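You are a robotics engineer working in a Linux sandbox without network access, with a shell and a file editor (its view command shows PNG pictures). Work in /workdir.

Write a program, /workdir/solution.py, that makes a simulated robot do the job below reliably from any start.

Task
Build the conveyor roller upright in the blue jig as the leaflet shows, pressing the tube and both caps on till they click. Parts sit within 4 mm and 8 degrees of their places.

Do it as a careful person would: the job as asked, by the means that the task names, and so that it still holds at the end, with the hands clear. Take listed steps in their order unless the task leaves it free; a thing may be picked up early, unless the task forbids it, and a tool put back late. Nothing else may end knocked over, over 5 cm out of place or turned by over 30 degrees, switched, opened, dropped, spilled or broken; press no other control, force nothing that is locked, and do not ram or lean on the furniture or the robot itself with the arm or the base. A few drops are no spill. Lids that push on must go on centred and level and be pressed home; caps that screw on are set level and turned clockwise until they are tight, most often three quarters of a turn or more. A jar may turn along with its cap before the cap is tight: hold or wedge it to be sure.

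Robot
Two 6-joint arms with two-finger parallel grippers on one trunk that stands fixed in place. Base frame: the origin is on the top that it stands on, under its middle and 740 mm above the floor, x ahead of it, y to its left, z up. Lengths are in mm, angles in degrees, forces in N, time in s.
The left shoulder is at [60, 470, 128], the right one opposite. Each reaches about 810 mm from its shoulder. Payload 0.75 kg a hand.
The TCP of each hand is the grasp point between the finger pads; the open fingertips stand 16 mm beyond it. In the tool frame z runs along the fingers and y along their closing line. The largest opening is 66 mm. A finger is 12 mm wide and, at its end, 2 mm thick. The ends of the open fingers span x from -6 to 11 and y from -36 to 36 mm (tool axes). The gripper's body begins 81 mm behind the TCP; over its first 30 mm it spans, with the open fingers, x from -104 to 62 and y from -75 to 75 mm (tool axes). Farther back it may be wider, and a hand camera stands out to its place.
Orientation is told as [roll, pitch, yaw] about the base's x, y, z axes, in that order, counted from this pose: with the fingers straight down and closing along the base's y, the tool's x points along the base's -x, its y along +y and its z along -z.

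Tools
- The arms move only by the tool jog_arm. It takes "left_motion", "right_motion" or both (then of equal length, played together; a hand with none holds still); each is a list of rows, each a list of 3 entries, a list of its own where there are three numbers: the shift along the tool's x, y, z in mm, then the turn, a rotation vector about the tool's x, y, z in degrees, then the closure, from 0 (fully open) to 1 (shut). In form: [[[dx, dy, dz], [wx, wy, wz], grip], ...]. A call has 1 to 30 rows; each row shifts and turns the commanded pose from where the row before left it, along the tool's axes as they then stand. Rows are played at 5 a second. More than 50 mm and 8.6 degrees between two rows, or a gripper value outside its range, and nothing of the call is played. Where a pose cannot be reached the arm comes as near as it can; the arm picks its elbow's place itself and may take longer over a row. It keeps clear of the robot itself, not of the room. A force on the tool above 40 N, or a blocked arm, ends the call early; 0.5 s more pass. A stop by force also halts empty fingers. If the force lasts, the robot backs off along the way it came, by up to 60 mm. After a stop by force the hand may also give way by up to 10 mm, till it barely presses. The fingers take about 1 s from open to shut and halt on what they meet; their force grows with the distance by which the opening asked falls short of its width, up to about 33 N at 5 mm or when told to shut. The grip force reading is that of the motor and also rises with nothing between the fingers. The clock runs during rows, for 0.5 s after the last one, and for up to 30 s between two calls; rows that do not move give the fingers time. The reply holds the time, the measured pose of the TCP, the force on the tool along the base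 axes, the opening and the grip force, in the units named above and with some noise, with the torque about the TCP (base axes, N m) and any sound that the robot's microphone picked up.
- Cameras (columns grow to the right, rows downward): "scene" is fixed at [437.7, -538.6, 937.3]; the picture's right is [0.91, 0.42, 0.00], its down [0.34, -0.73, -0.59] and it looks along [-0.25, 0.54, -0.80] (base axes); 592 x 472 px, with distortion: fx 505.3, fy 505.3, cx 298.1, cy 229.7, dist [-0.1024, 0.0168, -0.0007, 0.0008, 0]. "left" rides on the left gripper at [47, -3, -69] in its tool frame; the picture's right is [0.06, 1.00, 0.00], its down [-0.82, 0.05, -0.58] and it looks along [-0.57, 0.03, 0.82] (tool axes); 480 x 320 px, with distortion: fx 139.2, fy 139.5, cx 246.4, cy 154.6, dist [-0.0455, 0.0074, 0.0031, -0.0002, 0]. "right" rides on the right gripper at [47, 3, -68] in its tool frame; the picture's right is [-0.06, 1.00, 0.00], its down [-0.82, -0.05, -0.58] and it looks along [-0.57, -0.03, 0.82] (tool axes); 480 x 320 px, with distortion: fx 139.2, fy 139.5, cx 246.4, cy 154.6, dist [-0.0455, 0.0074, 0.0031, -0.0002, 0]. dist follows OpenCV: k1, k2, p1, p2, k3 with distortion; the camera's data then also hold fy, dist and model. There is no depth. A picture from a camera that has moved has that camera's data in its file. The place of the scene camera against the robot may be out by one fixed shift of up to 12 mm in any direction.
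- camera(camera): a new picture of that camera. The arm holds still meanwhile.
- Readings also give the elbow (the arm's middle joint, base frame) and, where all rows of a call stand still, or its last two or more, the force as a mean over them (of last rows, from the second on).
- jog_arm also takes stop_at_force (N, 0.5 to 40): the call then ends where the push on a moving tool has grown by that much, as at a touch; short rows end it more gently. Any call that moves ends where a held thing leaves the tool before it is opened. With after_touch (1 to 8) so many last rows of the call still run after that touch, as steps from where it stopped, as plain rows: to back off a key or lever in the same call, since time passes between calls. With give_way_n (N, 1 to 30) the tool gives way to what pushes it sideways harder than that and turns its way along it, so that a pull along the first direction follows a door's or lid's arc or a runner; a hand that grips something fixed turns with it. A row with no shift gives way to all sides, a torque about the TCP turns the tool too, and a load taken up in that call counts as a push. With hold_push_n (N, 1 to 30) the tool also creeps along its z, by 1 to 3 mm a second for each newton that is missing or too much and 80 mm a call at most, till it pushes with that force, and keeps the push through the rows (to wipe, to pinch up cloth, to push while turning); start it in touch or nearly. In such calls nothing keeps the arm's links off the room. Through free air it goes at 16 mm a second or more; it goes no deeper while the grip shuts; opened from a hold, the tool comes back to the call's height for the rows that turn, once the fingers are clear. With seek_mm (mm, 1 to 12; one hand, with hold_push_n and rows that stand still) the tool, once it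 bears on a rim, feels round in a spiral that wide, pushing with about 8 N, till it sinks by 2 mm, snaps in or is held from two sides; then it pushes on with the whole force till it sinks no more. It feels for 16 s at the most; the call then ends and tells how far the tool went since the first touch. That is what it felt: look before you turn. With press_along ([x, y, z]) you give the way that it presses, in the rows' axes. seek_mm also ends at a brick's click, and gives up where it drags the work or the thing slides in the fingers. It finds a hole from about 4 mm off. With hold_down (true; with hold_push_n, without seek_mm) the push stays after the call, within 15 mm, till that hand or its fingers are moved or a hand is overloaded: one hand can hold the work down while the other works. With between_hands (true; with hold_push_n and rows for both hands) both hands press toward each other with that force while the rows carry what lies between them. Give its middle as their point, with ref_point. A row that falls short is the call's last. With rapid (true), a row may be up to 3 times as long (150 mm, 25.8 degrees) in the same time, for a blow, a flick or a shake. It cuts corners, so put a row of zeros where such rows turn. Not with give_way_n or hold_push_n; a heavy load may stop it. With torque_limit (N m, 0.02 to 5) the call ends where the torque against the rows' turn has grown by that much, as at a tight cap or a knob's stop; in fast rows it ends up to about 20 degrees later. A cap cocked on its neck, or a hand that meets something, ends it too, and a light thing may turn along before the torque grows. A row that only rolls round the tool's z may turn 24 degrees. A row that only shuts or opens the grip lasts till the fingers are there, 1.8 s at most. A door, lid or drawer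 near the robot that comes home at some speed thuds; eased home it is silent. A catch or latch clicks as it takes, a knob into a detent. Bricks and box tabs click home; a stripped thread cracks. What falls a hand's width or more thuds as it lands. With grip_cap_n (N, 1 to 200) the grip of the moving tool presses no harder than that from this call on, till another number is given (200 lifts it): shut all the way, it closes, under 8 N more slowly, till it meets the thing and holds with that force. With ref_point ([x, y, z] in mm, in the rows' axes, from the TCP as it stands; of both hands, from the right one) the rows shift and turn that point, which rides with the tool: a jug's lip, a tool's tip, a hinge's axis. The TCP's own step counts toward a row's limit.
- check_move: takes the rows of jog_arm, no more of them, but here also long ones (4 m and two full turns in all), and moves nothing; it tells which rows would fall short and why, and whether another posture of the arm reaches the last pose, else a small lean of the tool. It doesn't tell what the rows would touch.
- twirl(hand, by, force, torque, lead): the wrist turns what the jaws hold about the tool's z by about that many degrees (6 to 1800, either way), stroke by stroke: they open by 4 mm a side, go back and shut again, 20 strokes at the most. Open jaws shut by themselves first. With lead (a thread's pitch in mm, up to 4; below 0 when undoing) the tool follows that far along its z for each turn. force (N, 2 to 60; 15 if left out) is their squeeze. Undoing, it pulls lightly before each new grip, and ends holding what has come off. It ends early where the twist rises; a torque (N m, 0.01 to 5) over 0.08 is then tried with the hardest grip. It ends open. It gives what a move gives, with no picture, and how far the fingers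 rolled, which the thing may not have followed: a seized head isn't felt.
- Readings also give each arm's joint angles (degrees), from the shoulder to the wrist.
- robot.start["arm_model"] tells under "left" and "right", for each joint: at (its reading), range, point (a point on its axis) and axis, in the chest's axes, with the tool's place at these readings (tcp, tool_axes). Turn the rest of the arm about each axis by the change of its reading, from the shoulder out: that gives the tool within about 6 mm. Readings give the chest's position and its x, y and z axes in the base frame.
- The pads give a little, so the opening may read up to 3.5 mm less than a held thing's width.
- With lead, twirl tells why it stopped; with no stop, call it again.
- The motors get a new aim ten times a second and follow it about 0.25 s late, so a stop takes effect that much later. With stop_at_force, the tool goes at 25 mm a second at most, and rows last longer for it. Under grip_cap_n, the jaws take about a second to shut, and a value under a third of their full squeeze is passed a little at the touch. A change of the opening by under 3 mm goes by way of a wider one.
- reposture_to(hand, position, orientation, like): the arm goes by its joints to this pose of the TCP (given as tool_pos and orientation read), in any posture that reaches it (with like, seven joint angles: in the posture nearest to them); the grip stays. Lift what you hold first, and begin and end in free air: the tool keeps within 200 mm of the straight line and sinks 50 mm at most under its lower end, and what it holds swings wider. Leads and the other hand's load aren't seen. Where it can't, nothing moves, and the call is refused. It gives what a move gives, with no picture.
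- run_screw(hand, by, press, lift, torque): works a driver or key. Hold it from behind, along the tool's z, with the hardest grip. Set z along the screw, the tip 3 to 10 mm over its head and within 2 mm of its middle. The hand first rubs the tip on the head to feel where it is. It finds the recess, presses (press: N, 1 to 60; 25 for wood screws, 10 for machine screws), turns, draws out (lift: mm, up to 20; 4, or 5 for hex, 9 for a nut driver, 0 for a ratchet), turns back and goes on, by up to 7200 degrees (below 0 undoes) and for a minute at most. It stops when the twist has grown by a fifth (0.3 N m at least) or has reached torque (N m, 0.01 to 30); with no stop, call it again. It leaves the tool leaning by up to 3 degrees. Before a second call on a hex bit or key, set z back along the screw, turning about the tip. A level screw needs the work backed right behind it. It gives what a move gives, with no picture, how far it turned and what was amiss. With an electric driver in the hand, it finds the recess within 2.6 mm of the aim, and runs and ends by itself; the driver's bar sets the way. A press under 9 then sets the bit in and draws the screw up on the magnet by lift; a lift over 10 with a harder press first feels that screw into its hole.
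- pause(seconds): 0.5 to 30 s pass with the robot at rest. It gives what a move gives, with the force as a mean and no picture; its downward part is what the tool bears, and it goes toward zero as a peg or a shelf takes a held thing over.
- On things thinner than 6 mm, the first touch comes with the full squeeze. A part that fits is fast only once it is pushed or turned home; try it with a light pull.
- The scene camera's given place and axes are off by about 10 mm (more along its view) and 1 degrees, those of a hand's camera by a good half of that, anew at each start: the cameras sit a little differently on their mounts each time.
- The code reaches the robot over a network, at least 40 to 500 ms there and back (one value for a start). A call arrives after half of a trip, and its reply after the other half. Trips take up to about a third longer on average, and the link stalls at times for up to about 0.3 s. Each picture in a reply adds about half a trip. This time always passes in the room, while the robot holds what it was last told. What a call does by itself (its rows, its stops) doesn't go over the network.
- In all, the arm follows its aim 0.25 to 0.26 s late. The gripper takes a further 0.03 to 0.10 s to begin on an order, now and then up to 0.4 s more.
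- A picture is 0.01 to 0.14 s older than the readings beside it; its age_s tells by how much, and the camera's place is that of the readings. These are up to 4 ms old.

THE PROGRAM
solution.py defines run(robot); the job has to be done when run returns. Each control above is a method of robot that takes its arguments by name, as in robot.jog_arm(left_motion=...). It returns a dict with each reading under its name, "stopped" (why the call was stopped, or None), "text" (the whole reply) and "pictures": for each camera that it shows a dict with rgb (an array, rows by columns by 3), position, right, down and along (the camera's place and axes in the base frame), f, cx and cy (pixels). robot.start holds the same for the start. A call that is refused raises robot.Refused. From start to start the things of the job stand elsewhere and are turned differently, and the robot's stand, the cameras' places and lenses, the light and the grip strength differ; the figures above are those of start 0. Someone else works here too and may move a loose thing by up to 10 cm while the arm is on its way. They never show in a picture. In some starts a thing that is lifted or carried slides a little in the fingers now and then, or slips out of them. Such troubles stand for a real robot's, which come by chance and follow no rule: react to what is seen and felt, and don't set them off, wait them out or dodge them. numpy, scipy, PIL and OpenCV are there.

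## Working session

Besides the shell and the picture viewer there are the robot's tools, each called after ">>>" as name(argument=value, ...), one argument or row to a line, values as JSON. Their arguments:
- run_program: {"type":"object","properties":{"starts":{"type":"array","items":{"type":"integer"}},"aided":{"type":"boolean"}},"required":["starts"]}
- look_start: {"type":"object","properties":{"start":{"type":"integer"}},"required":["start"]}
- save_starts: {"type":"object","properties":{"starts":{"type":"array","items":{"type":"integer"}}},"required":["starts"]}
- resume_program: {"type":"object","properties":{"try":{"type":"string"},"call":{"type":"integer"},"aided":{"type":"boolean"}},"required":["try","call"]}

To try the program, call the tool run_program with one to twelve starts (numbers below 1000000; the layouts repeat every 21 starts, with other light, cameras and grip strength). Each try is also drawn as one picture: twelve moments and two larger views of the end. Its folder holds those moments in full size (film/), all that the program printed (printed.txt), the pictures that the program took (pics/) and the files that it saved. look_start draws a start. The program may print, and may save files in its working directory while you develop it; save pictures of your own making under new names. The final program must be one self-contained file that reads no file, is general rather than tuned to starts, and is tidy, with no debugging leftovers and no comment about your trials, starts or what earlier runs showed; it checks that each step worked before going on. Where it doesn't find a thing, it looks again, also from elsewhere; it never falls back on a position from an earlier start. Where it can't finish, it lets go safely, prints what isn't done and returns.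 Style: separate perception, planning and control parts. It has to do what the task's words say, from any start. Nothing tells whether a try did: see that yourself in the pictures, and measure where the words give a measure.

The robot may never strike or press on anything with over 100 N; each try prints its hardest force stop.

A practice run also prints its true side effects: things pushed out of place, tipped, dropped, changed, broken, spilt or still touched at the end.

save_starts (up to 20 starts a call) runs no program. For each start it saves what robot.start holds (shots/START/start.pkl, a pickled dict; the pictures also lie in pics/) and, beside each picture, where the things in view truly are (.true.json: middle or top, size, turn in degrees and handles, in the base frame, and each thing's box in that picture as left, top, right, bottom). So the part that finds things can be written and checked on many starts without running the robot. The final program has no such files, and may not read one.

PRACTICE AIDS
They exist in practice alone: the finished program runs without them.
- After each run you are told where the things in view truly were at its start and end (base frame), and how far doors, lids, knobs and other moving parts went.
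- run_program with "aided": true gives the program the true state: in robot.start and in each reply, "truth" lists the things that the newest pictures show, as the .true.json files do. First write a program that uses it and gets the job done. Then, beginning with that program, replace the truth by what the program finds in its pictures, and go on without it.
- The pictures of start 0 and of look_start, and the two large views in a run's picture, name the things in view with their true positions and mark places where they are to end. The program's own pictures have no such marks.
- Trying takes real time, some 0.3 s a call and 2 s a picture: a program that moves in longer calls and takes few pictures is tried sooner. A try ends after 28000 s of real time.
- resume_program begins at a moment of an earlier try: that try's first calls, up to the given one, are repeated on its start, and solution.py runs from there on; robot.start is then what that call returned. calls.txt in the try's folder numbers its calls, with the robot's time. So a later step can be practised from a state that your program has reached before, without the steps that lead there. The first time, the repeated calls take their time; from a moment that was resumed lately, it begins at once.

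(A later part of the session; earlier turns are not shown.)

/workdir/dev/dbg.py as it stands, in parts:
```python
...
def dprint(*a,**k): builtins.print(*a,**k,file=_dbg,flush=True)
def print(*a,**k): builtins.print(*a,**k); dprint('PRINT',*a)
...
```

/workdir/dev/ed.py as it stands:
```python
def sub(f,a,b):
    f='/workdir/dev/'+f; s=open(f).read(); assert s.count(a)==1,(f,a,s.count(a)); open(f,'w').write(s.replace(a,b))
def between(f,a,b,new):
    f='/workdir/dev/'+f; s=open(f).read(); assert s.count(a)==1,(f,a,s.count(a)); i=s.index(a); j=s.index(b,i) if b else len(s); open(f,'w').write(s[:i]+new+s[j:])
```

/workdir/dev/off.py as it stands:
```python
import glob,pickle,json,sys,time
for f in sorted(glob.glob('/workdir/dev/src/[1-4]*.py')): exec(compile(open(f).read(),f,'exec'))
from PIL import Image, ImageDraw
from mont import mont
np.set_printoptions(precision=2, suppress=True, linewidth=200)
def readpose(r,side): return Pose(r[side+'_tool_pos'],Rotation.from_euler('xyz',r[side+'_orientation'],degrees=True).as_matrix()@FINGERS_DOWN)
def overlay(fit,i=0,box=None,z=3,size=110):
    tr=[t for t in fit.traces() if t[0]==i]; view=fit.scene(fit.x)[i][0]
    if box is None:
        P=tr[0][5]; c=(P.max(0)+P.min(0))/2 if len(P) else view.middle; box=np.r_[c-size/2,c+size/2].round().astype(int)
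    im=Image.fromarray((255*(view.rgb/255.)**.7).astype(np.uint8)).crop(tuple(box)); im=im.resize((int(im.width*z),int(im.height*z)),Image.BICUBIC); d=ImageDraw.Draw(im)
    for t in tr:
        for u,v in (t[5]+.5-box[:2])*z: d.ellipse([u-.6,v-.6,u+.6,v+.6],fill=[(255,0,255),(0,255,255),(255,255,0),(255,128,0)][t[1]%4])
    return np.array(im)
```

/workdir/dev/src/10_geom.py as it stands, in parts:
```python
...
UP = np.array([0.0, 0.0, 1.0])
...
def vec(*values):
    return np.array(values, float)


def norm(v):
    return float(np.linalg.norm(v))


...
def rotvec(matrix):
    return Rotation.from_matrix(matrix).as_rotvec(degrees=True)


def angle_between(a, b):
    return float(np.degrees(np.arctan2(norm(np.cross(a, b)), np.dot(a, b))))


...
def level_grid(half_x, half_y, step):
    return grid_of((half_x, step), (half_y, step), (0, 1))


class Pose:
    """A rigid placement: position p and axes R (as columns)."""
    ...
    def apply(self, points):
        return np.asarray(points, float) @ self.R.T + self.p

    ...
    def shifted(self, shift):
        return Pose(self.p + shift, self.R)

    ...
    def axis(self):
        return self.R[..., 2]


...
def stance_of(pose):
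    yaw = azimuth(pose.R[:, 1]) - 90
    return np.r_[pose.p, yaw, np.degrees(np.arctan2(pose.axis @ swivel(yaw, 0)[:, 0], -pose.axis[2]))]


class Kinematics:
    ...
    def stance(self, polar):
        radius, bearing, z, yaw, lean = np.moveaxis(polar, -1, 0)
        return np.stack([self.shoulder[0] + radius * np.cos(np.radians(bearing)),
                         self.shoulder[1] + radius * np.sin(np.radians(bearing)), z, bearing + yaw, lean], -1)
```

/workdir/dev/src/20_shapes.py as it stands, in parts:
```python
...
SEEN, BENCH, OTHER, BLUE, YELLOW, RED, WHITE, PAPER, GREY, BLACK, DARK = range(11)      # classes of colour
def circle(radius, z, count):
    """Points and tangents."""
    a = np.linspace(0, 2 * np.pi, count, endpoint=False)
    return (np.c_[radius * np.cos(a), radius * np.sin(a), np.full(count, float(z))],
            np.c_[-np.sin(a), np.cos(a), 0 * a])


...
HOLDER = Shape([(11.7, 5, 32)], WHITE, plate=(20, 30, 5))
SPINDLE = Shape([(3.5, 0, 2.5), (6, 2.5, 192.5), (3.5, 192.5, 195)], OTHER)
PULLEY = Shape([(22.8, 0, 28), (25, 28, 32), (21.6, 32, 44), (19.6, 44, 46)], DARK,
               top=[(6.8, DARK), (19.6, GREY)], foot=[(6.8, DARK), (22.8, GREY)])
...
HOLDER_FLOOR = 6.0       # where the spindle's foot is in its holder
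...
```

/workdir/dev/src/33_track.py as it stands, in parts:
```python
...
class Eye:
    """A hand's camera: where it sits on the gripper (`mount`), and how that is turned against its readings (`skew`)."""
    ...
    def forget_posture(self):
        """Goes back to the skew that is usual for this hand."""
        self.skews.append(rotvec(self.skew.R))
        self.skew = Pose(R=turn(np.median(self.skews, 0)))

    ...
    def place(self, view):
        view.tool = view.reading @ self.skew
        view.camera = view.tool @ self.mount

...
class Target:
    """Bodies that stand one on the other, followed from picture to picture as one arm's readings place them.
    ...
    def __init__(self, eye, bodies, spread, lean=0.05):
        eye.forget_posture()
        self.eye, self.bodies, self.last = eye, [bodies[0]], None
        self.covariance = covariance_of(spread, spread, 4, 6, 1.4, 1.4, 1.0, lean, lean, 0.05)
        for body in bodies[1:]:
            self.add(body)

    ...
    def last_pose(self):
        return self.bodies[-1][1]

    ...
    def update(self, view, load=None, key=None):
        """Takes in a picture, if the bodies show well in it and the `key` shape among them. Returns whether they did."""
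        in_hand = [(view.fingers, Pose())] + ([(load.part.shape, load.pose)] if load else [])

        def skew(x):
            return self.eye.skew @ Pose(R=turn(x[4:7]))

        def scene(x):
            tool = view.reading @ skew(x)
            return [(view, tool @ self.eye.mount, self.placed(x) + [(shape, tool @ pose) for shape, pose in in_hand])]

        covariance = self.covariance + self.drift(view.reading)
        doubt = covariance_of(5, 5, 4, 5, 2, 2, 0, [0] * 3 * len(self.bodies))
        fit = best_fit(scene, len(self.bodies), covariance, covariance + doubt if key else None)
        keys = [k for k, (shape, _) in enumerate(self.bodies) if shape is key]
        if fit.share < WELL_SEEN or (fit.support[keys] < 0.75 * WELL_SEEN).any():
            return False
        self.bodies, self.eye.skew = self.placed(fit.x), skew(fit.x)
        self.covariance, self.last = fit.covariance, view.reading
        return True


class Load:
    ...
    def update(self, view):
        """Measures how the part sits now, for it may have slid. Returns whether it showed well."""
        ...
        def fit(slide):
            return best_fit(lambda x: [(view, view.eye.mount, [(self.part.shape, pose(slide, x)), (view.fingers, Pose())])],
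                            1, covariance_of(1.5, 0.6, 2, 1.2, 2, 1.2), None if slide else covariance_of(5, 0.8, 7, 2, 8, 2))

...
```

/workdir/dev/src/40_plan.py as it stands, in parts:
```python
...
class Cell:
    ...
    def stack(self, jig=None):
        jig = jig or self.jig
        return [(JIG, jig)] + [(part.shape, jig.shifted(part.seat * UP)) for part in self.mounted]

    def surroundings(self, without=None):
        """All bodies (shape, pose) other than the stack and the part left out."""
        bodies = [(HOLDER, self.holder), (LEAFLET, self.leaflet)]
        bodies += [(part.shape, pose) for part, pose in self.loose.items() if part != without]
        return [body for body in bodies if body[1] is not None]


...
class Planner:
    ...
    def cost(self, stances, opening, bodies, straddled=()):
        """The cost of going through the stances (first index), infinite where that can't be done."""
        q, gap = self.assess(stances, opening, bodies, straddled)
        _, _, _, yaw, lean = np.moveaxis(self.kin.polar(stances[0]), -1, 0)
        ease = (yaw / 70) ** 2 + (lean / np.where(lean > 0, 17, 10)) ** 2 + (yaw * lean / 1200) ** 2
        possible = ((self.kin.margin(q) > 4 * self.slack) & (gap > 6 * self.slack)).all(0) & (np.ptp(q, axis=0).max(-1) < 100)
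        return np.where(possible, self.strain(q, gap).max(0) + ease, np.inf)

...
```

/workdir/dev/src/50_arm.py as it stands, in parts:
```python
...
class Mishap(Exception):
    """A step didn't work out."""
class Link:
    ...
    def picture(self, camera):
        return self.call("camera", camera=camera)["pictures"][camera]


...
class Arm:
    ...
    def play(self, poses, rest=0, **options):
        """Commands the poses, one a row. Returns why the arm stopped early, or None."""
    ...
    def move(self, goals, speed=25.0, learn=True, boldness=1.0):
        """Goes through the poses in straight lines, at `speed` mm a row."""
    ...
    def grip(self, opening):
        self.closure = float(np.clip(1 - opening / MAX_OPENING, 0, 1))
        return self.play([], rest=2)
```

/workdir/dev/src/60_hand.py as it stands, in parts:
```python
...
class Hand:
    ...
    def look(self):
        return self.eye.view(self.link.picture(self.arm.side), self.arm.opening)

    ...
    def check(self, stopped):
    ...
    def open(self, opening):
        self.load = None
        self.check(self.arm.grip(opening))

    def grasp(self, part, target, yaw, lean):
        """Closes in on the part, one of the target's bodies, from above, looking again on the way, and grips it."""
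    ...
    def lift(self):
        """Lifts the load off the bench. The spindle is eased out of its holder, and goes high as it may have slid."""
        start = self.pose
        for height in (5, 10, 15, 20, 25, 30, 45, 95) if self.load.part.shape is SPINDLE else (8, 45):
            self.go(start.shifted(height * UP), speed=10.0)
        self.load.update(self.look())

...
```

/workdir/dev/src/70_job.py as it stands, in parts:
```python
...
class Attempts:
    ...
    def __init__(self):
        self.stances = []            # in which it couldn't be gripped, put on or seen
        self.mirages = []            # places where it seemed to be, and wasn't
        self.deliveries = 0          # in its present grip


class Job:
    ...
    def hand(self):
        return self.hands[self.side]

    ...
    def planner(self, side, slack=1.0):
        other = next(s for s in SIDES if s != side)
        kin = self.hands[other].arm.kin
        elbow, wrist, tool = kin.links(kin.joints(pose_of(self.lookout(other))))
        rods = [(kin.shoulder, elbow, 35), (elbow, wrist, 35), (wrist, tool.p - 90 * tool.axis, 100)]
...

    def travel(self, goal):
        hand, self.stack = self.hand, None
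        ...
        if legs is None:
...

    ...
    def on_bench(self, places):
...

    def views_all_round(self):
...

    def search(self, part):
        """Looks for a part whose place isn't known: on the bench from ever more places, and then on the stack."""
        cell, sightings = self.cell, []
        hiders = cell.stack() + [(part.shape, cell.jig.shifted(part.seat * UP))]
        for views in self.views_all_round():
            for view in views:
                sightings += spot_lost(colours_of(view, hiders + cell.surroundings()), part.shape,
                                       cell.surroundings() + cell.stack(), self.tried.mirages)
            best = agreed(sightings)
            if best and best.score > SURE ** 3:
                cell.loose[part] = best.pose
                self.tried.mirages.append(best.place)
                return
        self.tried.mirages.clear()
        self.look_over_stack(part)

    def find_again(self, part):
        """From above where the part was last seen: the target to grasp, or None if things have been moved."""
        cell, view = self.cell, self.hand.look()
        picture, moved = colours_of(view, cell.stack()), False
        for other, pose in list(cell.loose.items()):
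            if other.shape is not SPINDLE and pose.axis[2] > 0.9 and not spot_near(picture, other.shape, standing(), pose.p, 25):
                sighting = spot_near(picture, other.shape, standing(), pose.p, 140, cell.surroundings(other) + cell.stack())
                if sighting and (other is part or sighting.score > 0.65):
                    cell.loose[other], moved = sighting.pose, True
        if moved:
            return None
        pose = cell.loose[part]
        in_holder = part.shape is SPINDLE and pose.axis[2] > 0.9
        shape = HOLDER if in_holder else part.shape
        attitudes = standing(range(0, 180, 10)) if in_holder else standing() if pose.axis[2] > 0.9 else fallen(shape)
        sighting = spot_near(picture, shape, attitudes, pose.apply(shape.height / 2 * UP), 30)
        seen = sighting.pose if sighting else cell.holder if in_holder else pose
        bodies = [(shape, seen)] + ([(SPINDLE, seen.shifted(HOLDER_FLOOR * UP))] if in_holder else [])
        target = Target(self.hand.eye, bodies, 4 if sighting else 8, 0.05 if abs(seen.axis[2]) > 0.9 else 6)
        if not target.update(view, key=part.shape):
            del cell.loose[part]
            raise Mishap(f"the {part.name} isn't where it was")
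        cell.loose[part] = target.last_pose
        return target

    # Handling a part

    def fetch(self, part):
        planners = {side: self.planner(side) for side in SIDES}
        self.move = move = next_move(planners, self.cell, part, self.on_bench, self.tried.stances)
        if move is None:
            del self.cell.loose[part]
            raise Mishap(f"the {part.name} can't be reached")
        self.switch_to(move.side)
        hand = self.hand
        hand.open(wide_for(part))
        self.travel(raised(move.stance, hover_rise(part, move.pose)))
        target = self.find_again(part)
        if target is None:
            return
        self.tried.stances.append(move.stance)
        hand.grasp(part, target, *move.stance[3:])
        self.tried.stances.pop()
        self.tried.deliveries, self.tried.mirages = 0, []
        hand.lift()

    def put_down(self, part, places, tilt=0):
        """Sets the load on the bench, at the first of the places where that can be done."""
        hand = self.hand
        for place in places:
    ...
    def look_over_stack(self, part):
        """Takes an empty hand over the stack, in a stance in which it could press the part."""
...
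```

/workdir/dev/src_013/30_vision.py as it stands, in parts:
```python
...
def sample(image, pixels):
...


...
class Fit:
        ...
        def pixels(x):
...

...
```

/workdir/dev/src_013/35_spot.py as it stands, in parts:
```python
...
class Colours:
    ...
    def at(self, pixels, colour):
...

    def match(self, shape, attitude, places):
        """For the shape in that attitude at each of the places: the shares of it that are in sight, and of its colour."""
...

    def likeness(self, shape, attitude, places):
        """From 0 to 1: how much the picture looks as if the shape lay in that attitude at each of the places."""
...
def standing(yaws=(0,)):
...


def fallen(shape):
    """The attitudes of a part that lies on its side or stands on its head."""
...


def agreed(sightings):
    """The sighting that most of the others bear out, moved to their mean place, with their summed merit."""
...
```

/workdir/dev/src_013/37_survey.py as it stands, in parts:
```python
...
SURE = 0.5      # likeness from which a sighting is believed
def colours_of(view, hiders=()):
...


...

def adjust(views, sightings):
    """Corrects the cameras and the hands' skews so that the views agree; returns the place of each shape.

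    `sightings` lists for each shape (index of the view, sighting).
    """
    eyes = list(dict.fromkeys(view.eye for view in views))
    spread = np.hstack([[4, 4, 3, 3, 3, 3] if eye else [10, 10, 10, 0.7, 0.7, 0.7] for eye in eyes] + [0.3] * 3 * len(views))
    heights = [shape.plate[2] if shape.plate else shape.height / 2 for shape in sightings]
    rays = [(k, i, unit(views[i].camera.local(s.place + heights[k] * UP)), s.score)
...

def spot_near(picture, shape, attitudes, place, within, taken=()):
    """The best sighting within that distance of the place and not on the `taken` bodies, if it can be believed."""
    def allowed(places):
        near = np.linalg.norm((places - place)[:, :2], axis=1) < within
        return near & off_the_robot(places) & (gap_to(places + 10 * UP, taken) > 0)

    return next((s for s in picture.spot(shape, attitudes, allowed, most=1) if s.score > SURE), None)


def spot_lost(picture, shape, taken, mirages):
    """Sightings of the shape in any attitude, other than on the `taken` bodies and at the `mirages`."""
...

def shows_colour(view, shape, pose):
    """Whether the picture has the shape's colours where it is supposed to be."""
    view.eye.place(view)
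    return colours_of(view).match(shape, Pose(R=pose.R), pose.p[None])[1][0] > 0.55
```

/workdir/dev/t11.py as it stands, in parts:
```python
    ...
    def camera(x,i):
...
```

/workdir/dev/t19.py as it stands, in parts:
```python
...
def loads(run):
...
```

View /tmp/m.png

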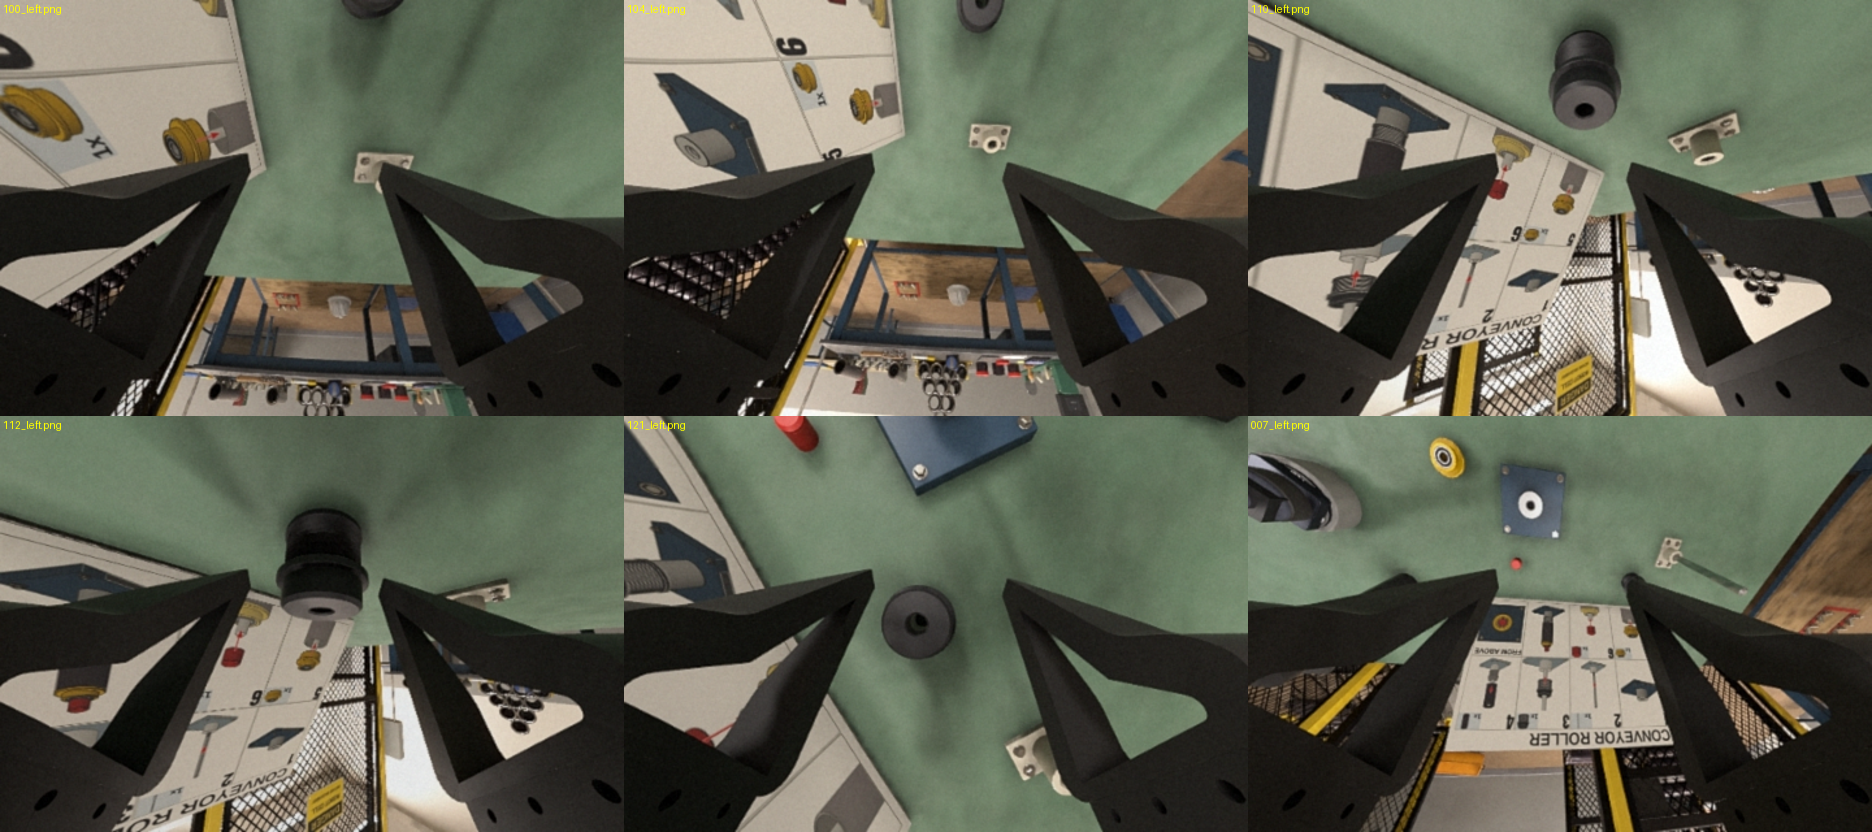

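```bash
cd /workdir/dev; cat > t20.py <<'E'
from rp import *
def views(run):
    """(n, view, reply) for all hand pictures, with the eye's state from the nearest logged target."""
    log=pickle.load(open(f'/workdir/runs/{run}/log.pkl','rb'))
    sts=[(e[1],pickle.loads(e[2]),next(p[2] for p in log if p[0]=='pic' and p[1]==e[1])) for e in log if e[0]=='target']
    for e in log:
        if e[0]=='pic' and e[2]!='scene':
            _,n,cam,r=e
            c=[s for s in sts if s[2]==cam]
            if not c: continue
            st=min(c,key=lambda s:abs(s[0]-n))[1]
            eye=Eye.__new__(Eye); eye.nominal=Pose(*st['nominal']); eye.mount=Pose(*st['mount']); eye.skew=Pose(R=st['skew']); eye.skews=[rotvec(st['skew'])]
            yield n,eye.view(r['pictures'][cam],r[cam+'_gripper_width']),r
if __name__=='__main__':
  for n,view,r in views('021_start12'):
    if n not in (18,19,20,21,22,23,24): continue
    pic=colours_of(view); place=vec(409,306,0)
    near=place+level_grid(30,30,2)
    s=pic.likeness(PULLEY,Pose(),near); i=s.argmax()
    ins,within=pic.match(PULLEY,Pose(),near[i:i+1])
    ly=[pic.likeness(PULLEY,a,place+level_grid(40,40,4)).max() for a in fallen(PULLEY)]
    top=pic.pixels(near[i]+circle(13,46,8)[0])
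    print(n,view.camera.p,'standing',near[i],s[i].round(2),'in sight',ins,'within',within,'lying',max(ly).round(2),'grey',pic.at(top,GREY).mean(),'dark',pic.at(top,DARK).mean(),sample(view.rgb,top).mean(0))
E
python t20.py
```

```text
Traceback (most recent call last):
  File "/workdir/dev/t20.py", line 15, in <module>
    for n,view,r in views('021_start12'):
                    ~~~~~^^^^^^^^^^^^^^^
  File "/workdir/dev/t20.py", line 13, in views
    yield n,eye.view(r['pictures'][cam],r[cam+'_gripper_width']),r
                                        ~^^^^^^^^^^^^^^^^^^^^^^
KeyError: 'left_gripper_width'
```

```bash
cd /workdir/dev; python - <<'E'
from ed import *
sub('t20.py',"st=min(c,key=lambda s:abs(s[0]-n))[1]","st=min(c,key=lambda s:abs(s[0]-n))[1]; op=st['opening'] if any(s[0]==n for s in c) else 66.")
sub('t20.py',"r[cam+'_gripper_width']","op")
E
python t20.py
```

```text
18 [462.33 317.09 201.29] standing [437. 310.   0.] 0.2 in sight [0.94] within [0.23] lying 0.33 grey 0.25 dark 0.25 [72.38 80.75 66.62]
19 [461.42 318.01 309.27] standing [407. 300.   0.] 0.39 in sight [0.95] within [0.45] lying 0.59 grey 0.63666475 dark 0.81708586 [63.12 63.75 59.  ]
20 [305.94 298.31 141.03] standing [393. 310.   0.] 0.87 in sight [1.] within [0.94] lying 0.79 grey 1.0 dark 1.0 [96.38 90.38 87.  ]
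21 [313.37 308.92  78.13] standing [391. 314.   0.] 0.7 in sight [0.99] within [0.85] lying 0.6 grey 0.89887047 dark 0.89887047 [103.5   95.75  89.88]
22 [398.27 311.86 155.97] standing [409. 302.   0.] 0.89 in sight [1.] within [0.99] lying 0.86 grey 1.0 dark 1.0 [60.5  57.25 55.75]
23 [399.25 312.94 323.42] standing [397. 302.   0.] 0.92 in sight [1.] within [0.97] lying 0.93 grey 1.0 dark 1.0 [66.88 63.5  61.5 ]
24 [310.96 289.21 153.57] standing [393. 306.   0.] 0.85 in sight [1.] within [0.91] lying 0.78 grey 1.0 dark 1.0 [90.25 84.12 81.5 ]
```

```bash
cd /workdir/dev; cp -r src src_021; grep -h -A3 '^== fetch' ../runs/0{13,21}_start*/debug.txt | awk '/^== fetch/{n=$3} /target/{match($0,/sup \[[^]]*\] \[[^]]*\]/); print n, substr($0,RSTART,RLENGTH)}' | sort | awk '{a[$1]=a[$1]" "$3$4$5$6} END{for(k in a) print k,a[k]}'
```

```text
(no output)
```

```bash
cd /workdir/dev; python - <<'E'
import glob,re,collections
d=collections.defaultdict(list)
for f in sorted(glob.glob('../runs/013_start*/debug.txt')+glob.glob('../runs/021_start*/debug.txt')):
    part=None;k=0
    for l in open(f):
        if l.startswith('== fetch'): part=l.split()[2];k=0;last=None
        elif l.startswith('=='): part=None
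        elif part and ' target ' in l:
            pic=l.split()[0]
            if pic!=last:
                k+=1;last=pic
                m=re.search(r'sup \[([^]]*)\] \[([^]]*)\]',l); d[part,k].append(m.group(1).split()[-1]+'/'+m.group(2).split()[-1])
for k in sorted(d): print(k,' '.join(d[k]))
E
```

```text
('pulley', 1) 82/209 81/182 73/200 71/212 74/196 62/202 87/177 81/183 69/195 71/204 75/204 73/195 72/205 78/180 6/200 48/154 33/151 36/191 38/191 30/186 25/156 31/153 72/77 82/76 31/151 33/175 72/192 69/191 73/199 75/205
('pulley', 2) 75/207 2/184 67/188 71/205 75/195 68/202 80/185 77/195 7/194 76/199 74/209 78/194 74/209 1/186 37/160 25/67 77/67 75/195 62/196 71/194 77/209
('pulley', 3) 75/206 73/188 73/204 72/194 70/199 79/184 73/196 59/196 71/202 74/194 77/204 75/194 55/196 68/194 71/207
('red', 1) 97/49 91/46 89/48 88/45 89/48 90/44 100/46 84/46 95/48 84/45 79/49 93/48 86/46 86/45 86/46 83/49
('red', 2) 79/53 85/48 73/53 91/48 76/51 88/45 95/48 75/48 74/50 77/48 0/50 78/50 77/48 79/49 89/48 70/51
('red', 3) 77/53 79/48 70/55 91/48 76/51 95/47 86/50 57/50 66/53 85/48 69/52 77/48 62/50 86/50 60/53
('spindle', 1) 72/88 65/79 75/152 35/146 51/129 58/143 48/129 48/131 51/129 54/133 52/125 56/123 50/129 55/54 24/132 79/77 72/81 78/76 81/79 88/72 86/72 69/76 83/74 60/157 70/72 94/79 63/77 81/77 76/76 70/79 81/77 81/72
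('spindle', 2) 73/93 72/80 55/113 50/112 69/141 67/139 55/113 51/108 59/135 72/138 68/135 60/153 18/76 39/140 83/78 73/87 82/82 72/83 75/76 77/79 86/82 74/82 54/142 65/88 85/81 70/80 82/78 72/83 63/82 75/83 74/87
('spindle', 3) 78/108 77/87 55/97 50/101 51/137 67/134 52/102 69/129 51/131 48/123 45/81 77/85 73/97 73/93 76/95 77/81 71/88 72/91 72/92 55/120 57/101 76/90 60/87 80/83 71/97 74/89 76/92 80/100
('tube', 1) 66/127 82/111 94/129 84/124 87/132 93/106 96/112 75/112 80/136 98/114 74/132 88/120 77/111 86/115 78/137
('tube', 2) 65/135 78/128 89/135 87/128 76/139 91/117 95/118 78/125 70/145 91/123 73/135 90/130 76/125 83/125 75/147
('tube', 3) 63/143 67/128 70/143 82/136 72/149 90/121 96/126 63/129 67/153 92/129 70/144 86/134 65/129 82/129 67/153
('yellow', 1) 63/231 87/225 80/231 84/230 82/227 78/231 84/229 80/231 38/122 85/227 82/230 83/232 69/225 77/226 84/229 69/226 84/227 68/225 73/222 68/231 74/227
('yellow', 2) 76/222 86/227 80/222 77/224 80/224 69/228 81/222 76/229 73/229 87/229 76/230 76/222 79/224 89/224 84/226 81/224 79/224 10/228 76/223 83/226
('yellow', 3) 67/224 84/219 80/222 75/220 77/218 67/230 76/223 74/231 72/232 82/228 72/231 79/219 81/220 81/225 86/222 79/218 79/220 76/228 84/219
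```

```bash
cd /workdir/dev; python - <<'E'
from ed import *
sub('src/33_track.py','''        self.skews.append(rotvec(self.skew.R))
''','''        self.skews = self.skews + [rotvec(self.skew.R)]
''')
sub('src/33_track.py','''        self.eye, self.bodies, self.last = eye, [bodies[0]], None
''','''        self.eye, self.bodies = eye, [bodies[0]]
        self.last = self.fit = None      # the reading and the fit of the last picture taken in
''')
sub('src/33_track.py','''        self.covariance, self.last = fit.covariance, view.reading
''','''        self.covariance, self.last, self.fit = fit.covariance, view.reading, fit
''')
sub('src/37_survey.py','''def shows_colour(''','''def recognise(picture, shape, attitudes, place):
    """The pose of the shape near that place, in the attitude whose outline fits the picture best, or None."""
    best, pose = 0, None
    for attitude in attitudes:
        sighting = spot_near(picture, shape, [attitude], place, 40, least=0.6 * SURE)
        if sighting:
            target = Target(copy(picture.view.eye), [(shape, sighting.pose)], 4, lean_of(attitude))
            if target.update(picture.view) and target.fit.share > 0.52:
                merit = target.fit.merit * (1.15 if attitude.axis[2] > 0.9 else 1)
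                if merit > best:
                    best, pose = merit, target.base
    return pose


def shows_colour(''')
sub('src/37_survey.py','''def spot_near(picture, shape, attitudes, place, within, taken=()):''','''def spot_near(picture, shape, attitudes, place, within, taken=(), least=SURE):''')
sub('src/37_survey.py','''most=1) if s.score > SURE), None)''','''most=1) if s.score > least), None)''')
sub('src/37_survey.py','''def adjust(views''','''def lean_of(pose):
    """By how much a thing that rests on the bench may lean from that pose."""
    return 0.05 if abs(pose.axis[2]) > 0.9 else 5.0


def adjust(views''')
E
cat > t21.py <<'E'
from t20 import *
for n,view,r in views('021_start12'):
    if n not in (19,20,21,22,23,24): continue
    FITS.clear(); t=time.time()
    pic=colours_of(view); p=recognise(pic,PULLEY,standing()+fallen(PULLEY),vec(409,306,0))
    print(n,p and (p.p,p.axis),[(round(f.merit),round(100*f.share)) for f in FITS],'%.1fs'%(time.time()-t))
E
python t21.py
```

```text
19 (array([402.73, 296.97,   0.63]), array([0., 0., 1.])) [(36, 73), (-6, 40), (-8, 37), (-16, 34), (-19, 34), (-17, 40), (-10, 36), (-1, 41), (-10, 38), (-1, 48), (-5, 38), (-5, 44), (9, 57), (0, 49), (6, 49), (1, 49), (1, 50), (5, 55), (10, 56), (6, 48), (-2, 43), (-4, 38), (-17, 30), (-8, 39), (-1, 43), (19, 68)] 5.1s
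20 (array([401.38, 311.34,  -2.69]), array([0., 0., 1.])) [(69, 77), (-5, 38), (4, 45), (-1, 43), (-23, 32), (-18, 32), (2, 42), (-14, 33), (-12, 34), (-13, 35), (-17, 34), (-17, 33), (-12, 35), (8, 44), (6, 44), (-15, 36), (-19, 33), (-21, 32), (-12, 36), (-19, 34), (-13, 34), (-6, 38), (-23, 30), (-12, 34), (4, 43), (8, 48)] 6.1s
21 (array([402.8 , 313.38,  -2.97]), array([0., 0., 1.])) [(56, 74), (-12, 33), (-11, 35), (-20, 28), (-30, 23), (-24, 31), (-17, 32), (-14, 34), (2, 42), (-21, 32), (-10, 36), (-22, 30), (-16, 32), (-20, 30), (-20, 30), (-13, 34), (-22, 31), (-20, 33), (-9, 36), (-14, 32), (-19, 29), (-20, 29), (-23, 29), (-25, 25), (-12, 34), (-3, 41)] 6.5s
22 (array([408.58, 302.36,   1.98]), array([0., 0., 1.])) [(56, 81), (-3, 40), (-15, 34), (-13, 33), (-15, 30), (-25, 27), (-27, 23), (-29, 23), (-26, 26), (-22, 27), (-17, 30), (-19, 29), (-18, 30), (-21, 29), (-8, 36), (-17, 30), (-10, 34), (-9, 35), (-2, 39), (-17, 29), (-10, 36), (-12, 33), (-13, 32), (-6, 37), (-15, 32), (20, 70)] 4.9s
23 (array([396.99, 301.7 ,  51.96]), array([ 0., -0., -1.])) [(28, 59), (16, 49), (-12, 36), (3, 43), (-6, 37), (-10, 37), (-5, 38), (-6, 37), (10, 49), (0, 43), (3, 42), (7, 44), (-3, 41), (-5, 40), (-1, 40), (-14, 32), (-2, 39), (1, 40), (9, 45), (1, 41), (-2, 39), (-10, 34), (8, 45), (9, 47), (-2, 42), (33, 79)] 3.9s
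24 (array([399.3 , 307.12,  -5.31]), array([0., 0., 1.])) [(37, 60), (2, 41), (9, 45), (-1, 40), (-7, 38), (-15, 33), (-13, 37), (-29, 24), (-13, 36), (-15, 37), (-22, 31), (-12, 38), (-19, 32), (-4, 39), (6, 43), (-9, 39), (-17, 33), (-16, 35), (-6, 39), (-8, 38), (-10, 37), (-11, 35), (-10, 36), (-17, 33), (5, 45), (3, 44)] 6.0s
```

```bash
cd /workdir/dev; python - <<'E'
from ed import *
between('src/70_job.py','    def search(self, part):','    # Handling a part','''    def search(self, part):
        """Looks for a part whose place isn't known: on the bench from ever more places, and then on the stack."""
        cell, sightings = self.cell, []
        hiders = cell.stack() + [(part.shape, cell.jig.shifted(part.seat * UP))]
        self.tried.disturbed = True
        for views in self.views_all_round():
            for view in views:
                sightings += spot_lost(colours_of(view, hiders + cell.surroundings()), part.shape,
                                       cell.surroundings() + cell.stack(), self.tried.mirages)
            best = agreed(sightings)
            if best and best.score > SURE ** 3:
                cell.loose[part] = best.pose if part.shape is SPINDLE else Pose(best.place)      # till a closer look
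                return
        self.tried.mirages.clear()
        self.look_over_stack(part)

    def notice_moves(self, picture, part):
        """Follows the standing parts that someone has moved. Returns whether there were any."""
        cell, moved = self.cell, False
        for other, pose in list(cell.loose.items()):
            if other.shape is not SPINDLE and pose.axis[2] > 0.9 and not spot_near(picture, other.shape, standing(), pose.p, 25):
                sighting = spot_near(picture, other.shape, standing(), pose.p, 140, cell.surroundings(other) + cell.stack())
                if sighting and (other is part or sighting.score > 0.65):
                    cell.loose[other], moved = sighting.pose, True
        return moved

    def find_again(self, part):
        """From above where the part was last seen: the target to grasp, or None if the plan has to be made anew."""
        cell, view = self.cell, self.hand.look()
        picture, expected = colours_of(view, cell.stack()), cell.loose[part]
        middle = expected.apply(part.shape.height / 2 * UP)
        if part.shape is SPINDLE and expected.axis[2] > 0.9:
            sighting = spot_near(picture, HOLDER, standing(range(0, 180, 10)), middle, 30)
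            holder = sighting.pose if sighting else cell.holder
            bodies, spread = [(HOLDER, holder), (SPINDLE, holder.shifted(HOLDER_FLOOR * UP))], 4 if sighting else 8
        else:
            attitudes = standing() + fallen(part.shape) if self.tried.disturbed else standing()
            pose = recognise(picture, part.shape, attitudes, middle)
            bodies, spread = [(part.shape, pose or expected)], 4 if pose else 8
        target = Target(self.hand.eye, bodies, spread, lean_of(bodies[0][1]))
        found = target.update(view, key=part.shape)
        if found:
            cell.loose[part] = target.last_pose
        if self.notice_moves(picture, part):
            return None
        if not found:
            self.tried.mirages.append(middle)
            del cell.loose[part]
            raise Mishap(f"the {part.name} isn't where it was")
        turned = angle_between(target.last_pose.axis, expected.axis)
        turned = min(turned, 180 - turned) if part.reversible else turned
        return target if turned < 20 and norm((target.last_pose.apply(part.shape.height / 2 * UP) - middle)[:2]) < 25 else None

''')
sub('src/70_job.py','''        self.deliveries = 0          # in its present grip
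''','''        self.deliveries = 0          # in its present grip
        self.disturbed = False       # whether it may have fallen over
''')
E
grep -n "flipped\|move.pose" src/*.py
```

```text
src/10_geom.py:131:    """Closed-form model of one arm, elbow up and wrist not flipped; takes arrays of poses too."""
src/40_plan.py:227:def flipped(part, pose):
src/40_plan.py:238:    for held in (pose, flipped(part, pose)) if part.reversible and abs(pose.axis[2]) < 0.9 else (pose,):
src/70_job.py:199:        self.travel(raised(move.stance, hover_rise(part, move.pose)))
```

```bash
cd /workdir/dev; python - <<'E'
from ed import *
between('src/70_job.py','    def notice_moves(self','    # Handling a part','''    def notice_moves(self, picture, parts, sought):
        """Follows those of the standing parts that someone has moved. Returns whether there were any."""
        cell, moved = self.cell, False
        for part in parts:
            pose = cell.loose[part]
            if part.shape is not SPINDLE and pose.axis[2] > 0.9 and not spot_near(picture, part.shape, standing(), pose.p, 25):
                sighting = spot_near(picture, part.shape, standing(), pose.p, 140, cell.surroundings(part) + cell.stack())
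                if sighting and (part is sought or sighting.score > 0.65):
                    cell.loose[part], moved = sighting.pose, True
        return moved

    def target_near(self, picture, part, expected):
        """The part as a Target, if the picture shows it at about that place."""
        eye, middle, spread = self.hand.eye, middle_of(part, expected), 4
        if part.shape is SPINDLE and expected.axis[2] > 0.9:
            sighting = spot_near(picture, HOLDER, standing(range(0, 180, 10)), middle, 30)
            holder, spread = (sighting.pose, 4) if sighting else (self.cell.holder, 8)
            bodies = [(HOLDER, holder), (SPINDLE, holder.shifted(HOLDER_FLOOR * UP))]
        else:
            pose = recognise(picture, part.shape, standing() + fallen(part.shape) * self.tried.disturbed, middle)
            if pose is None and self.tried.disturbed:
                return None
            if pose is None:
                pose, spread = expected, 8
            if part.reversible and pose.axis @ (expected.axis + 2 * UP) < 0:
                pose = flipped(part, pose)
            bodies = [(part.shape, pose)]
        target = Target(eye, bodies, spread, lean_of(bodies[0][1]))
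        return target if target.update(picture.view, key=part.shape) else None

    def find_again(self, part, expected):
        """From above where the part is expected: the target to grasp, or None if the plan has to be made anew."""
        cell = self.cell
        picture = colours_of(self.hand.look(), cell.stack())
        target = self.target_near(picture, part, expected)
        if target:
            cell.loose[part] = target.last_pose
        if self.notice_moves(picture, [other for other in cell.loose if other is not part or not target], part):
            return None
        if not target:
            self.tried.mirages.append(middle_of(part, cell.loose.pop(part)))
            raise Mishap(f"the {part.name} isn't where it was")
        shift = middle_of(part, target.last_pose) - middle_of(part, expected)
        return target if norm(shift[:2]) < 25 and angle_between(target.last_pose.axis, expected.axis) < 20 else None

''')
sub('src/70_job.py','''        target = self.find_again(part)
        if target is None:
            return
        self.tried.stances.append(move.stance)
        hand.grasp(part, target, *move.stance[3:])
        self.tried.stances.pop()
        self.tried.deliveries, self.tried.mirages = 0, []
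        hand.lift()
''','''        self.tried.stances.append(move.stance)
        target = self.find_again(part, move.pose)
        if target:
            hand.grasp(part, target, *move.stance[3:])
            self.tried.deliveries, self.tried.mirages, self.tried.disturbed = 0, [], True
        self.tried.stances.pop()
        if target:
            hand.lift()
''')
sub('src/40_plan.py','''def flipped(part, pose):
''','''def middle_of(part, pose):
    return pose.apply(part.shape.height / 2 * UP)


def flipped(part, pose):
''')
E
cat > drop.py <<'E'


# ---- deliberate drops (practice only)
import zlib
_DROPS={'pulley':1,'tube':1,'yellow cap':1,'red cap':1}
_deliver=Job.deliver
def _drop(s,part):
    if _DROPS.get(part.name,0)>0:
        _DROPS[part.name]-=1
        rng=np.random.default_rng(zlib.crc32((part.name+str(s.link.start['right_joint angles'])+str(s.link.start['pictures']['scene']['position'])).encode()))
        hand=s.hand; st=stance_of(hand.pose); pl=s.planner(s.side); s.cell.loose.pop(part,None)
        for _ in range(200):
            g=st+np.r_[rng.uniform(-90,90,2),rng.uniform(30,140),rng.uniform(-40,40),0]; g[4]=hand.load.slant+rng.choice([-1,1])*rng.uniform(25,60)
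            if pl.cost(g[None],66,s.cell.surroundings()+s.cell.stack())<30 and s.on_bench(vec(*g[:2],0)[None])[0]: break
        else: return _deliver(s,part)
        s.travel(g); dprint('   !!DROP at',g); hand.arm.grip(66); hand.arm.play([],rest=10); hand.check(None) if 0 else None
        hand.load=None; raise Mishap('dropped on purpose')
    return _deliver(s,part)
Job.deliver=_drop
E
./mk.sh dbg.py drop.py
```

```text
2137 ../solution.py
```

>>> run_program(
  starts=[12,3,4,10],
  aided=true,
)

```text
start 12: the program ran to its end; ended at 384 s after 192 calls; force stops 0; side effects: none; picture: runs/022_start12/film.png
truly, at the start (base frame, mm): steel spindle middle [488.0, 445.0, 104.0], turned -135.0 degrees; black drive pulley middle [495.0, 346.0, 23.0], turned 3.0 degrees; roller tube middle [170.0, -54.0, 50.0], turned 39.0 degrees; yellow bearing cap middle [104.0, 212.0, 14.0], turned -79.0 degrees; red spindle cap middle [295.0, 171.0, 10.0], turned -143.0 degrees
truly, at the end (base frame, mm): steel spindle middle [237.0, 272.0, 110.0], turned -121.0 degrees; black drive pulley middle [463.0, 244.0, 24.0], turned -38.0 degrees; roller tube middle [170.0, -54.0, 50.0], turned 39.0 degrees; yellow bearing cap middle [104.0, 212.0, 14.0], turned -79.0 degrees; red spindle cap middle [295.0, 171.0, 10.0], turned -143.0 degrees; leaflet middle [514.0, 132.0, 133.0], turned -134.0 degrees
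Trying again: the fingers can't get down to the spindle.
Trying again: dropped on purpose.
Trying again: the pulley can't be reached.
Trying again: the pulley can't be reached.
Trying again: the pulley can't be reached.
Trying again: the pulley can't be reached.
Trying again: the pulley can't be reached.
Trying again: the pulley can't be reached.
Trying again: the pulley can't be reached.
Trying again: the pulley can't be reached.
Trying again: the pulley can't be reached.
Giving up, as the pulley couldn't be mounted. Not mounted: pulley, tube, yellow cap, red cap.

start 3: the program ran to its end; ended at 229 s after 173 calls; force stops 0; side effects: roller drive is still touched; picture: runs/022_start3/film.png
truly, at the start (base frame, mm): steel spindle middle [304.0, -276.0, 104.0], turned 135.0 degrees; black drive pulley middle [155.0, -160.0, 23.0], turned -156.0 degrees; roller tube middle [37.0, -134.0, 50.0], turned -92.0 degrees; yellow bearing cap middle [232.0, 77.0, 14.0], turned -42.0 degrees; red spindle cap middle [402.0, -149.0, 10.0], turned -14.0 degrees
truly, at the end (base frame, mm): steel spindle middle [131.0, -25.0, 110.0], turned 164.0 degrees; black drive pulley middle [201.0, -47.0, 254.0], turned 88.0 degrees; roller tube middle [37.0, -134.0, 50.0], turned -92.0 degrees; yellow bearing cap middle [232.0, 77.0, 14.0], turned -42.0 degrees; red spindle cap middle [402.0, -149.0, 10.0], turned -14.0 degrees; leaflet middle [-149.0, -213.0, 133.0], turned 133.0 degrees
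Trying again: dropped on purpose.
Trying again: the camera doesn't show what was expected.
Trying again: the camera doesn't show what was expected.
Trying again: the camera doesn't show what was expected.
Trying again: there is no place to put the pulley down.
Trying again: there is no place to put the pulley down.
Trying again: there is no place to put the pulley down.
Trying again: there is no place to put the pulley down.
Trying again: there is no place to put the pulley down.
Trying again: there is no place to put the pulley down.
Trying again: there is no place to put the pulley down.
Trying again: there is no place to put the pulley down.
Trying again: there is no place to put the pulley down.
Trying again: there is no place to put the pulley down.
Trying again: there is no place to put the pulley down.
Trying again: there is no place to put the pulley down.
Trying again: there is no place to put the pulley down.
Trying again: there is no place to put the pulley down.
Trying again: there is no place to put the pulley down.
Trying again: there is no place to put the pulley down.
Trying again: there is no place to put the pulley down.
Trying again: there is no place to put the pulley down.
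Trying again: there is no place to put the pulley down.
Trying again: there is no place to put the pulley down.
Trying again: there is no place to put the pulley down.
Trying again: there is no place to put the pulley down.
Giving up, as the pulley couldn't be mounted. Not mounted: pulley, tube, yellow cap, red cap.
Going on, though there is no place to put the pulley down.
Going on, though there is no clear way.

start 4: the program ran to its end; ended at 754 s after 284 calls; force stops 0; side effects: none; picture: runs/022_start4/film.png
truly, at the start (base frame, mm): steel spindle middle [488.0, 375.0, 104.0], turned -135.0 degrees; black drive pulley middle [404.0, 356.0, 23.0], turned -106.0 degrees; roller tube middle [317.0, 281.0, 50.0], turned -1.0 degrees; yellow bearing cap middle [150.0, -88.0, 14.0], turned 149.0 degrees; red spindle cap middle [164.0, 116.0, 10.0], turned 71.0 degrees
truly, at the end (base frame, mm): steel spindle middle [237.0, 202.0, 110.0], turned 177.0 degrees; black drive pulley middle [438.0, 268.0, 23.0], turned -129.0 degrees; roller tube middle [317.0, 281.0, 50.0], turned -1.0 degrees; yellow bearing cap middle [150.0, -88.0, 14.0], turned 149.0 degrees; red spindle cap middle [164.0, 116.0, 10.0], turned 71.0 degrees
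Trying again: dropped on purpose.
Trying again: the fingers can't get down to the pulley.
Trying again: the fingers can't get down to the pulley.
Trying again: the fingers can't get down to the pulley.
Trying again: the fingers missed the pulley.
Trying again: the pulley isn't where it was.
Trying again: the pulley isn't where it was.
Trying again: the fingers can't get down to the pulley.
Trying again: the fingers can't get down to the pulley.
Giving up, as the pulley couldn't be mounted. Not mounted: pulley, tube, yellow cap, red cap.

start 10: the program ran to its end; ended at 1161 s after 601 calls; force stops 0; side effects: none; picture: runs/022_start10/film.png
truly, at the start (base frame, mm): steel spindle middle [20.0, -260.0, 104.0], turned 90.0 degrees; black drive pulley middle [198.0, -160.0, 23.0], turned 55.0 degrees; roller tube middle [198.0, 203.0, 50.0], turned -84.0 degrees; yellow bearing cap middle [218.0, 284.0, 14.0], turned -94.0 degrees; red spindle cap middle [100.0, -139.0, 10.0], turned 59.0 degrees
truly, at the end (base frame, mm): steel spindle middle [76.0, 40.0, 110.0], turned 76.0 degrees; black drive pulley middle [76.0, 40.0, 65.0], turned 121.0 degrees; roller tube middle [76.0, 40.0, 124.0], turned 80.0 degrees; yellow bearing cap middle [324.0, 83.0, 14.0], turned 146.0 degrees; red spindle cap middle [100.0, -139.0, 10.0], turned 59.0 degrees
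Trying again: the camera doesn't show what was expected.
Trying again: the fingers missed the pulley.
Trying again: dropped on purpose.
Trying again: the pulley isn't where it was.
Trying again: dropped on purpose.
Trying again: dropped on purpose.
Trying again: the fingers can't get down to the yellow cap.
Trying again: the yellow cap isn't where it was.
Trying again: the fingers can't get down to the yellow cap.
Trying again: the fingers can't get down to the yellow cap.
Trying again: the fingers can't get down to the yellow cap.
Trying again: the yellow cap isn't where it was.
Trying again: the yellow cap isn't where it was.
Trying again: the yellow cap isn't where it was.
Trying again: the yellow cap isn't where it was.
Trying again: the fingers can't get down to the yellow cap.
Trying again: the fingers can't get down to the yellow cap.
Trying again: the fingers can't get down to the yellow cap.
Trying again: the fingers can't get down to the yellow cap.
Trying again: the fingers can't get down to the yellow cap.
Giving up, as the yellow cap couldn't be mounted. Not mounted: yellow cap, red cap.
```

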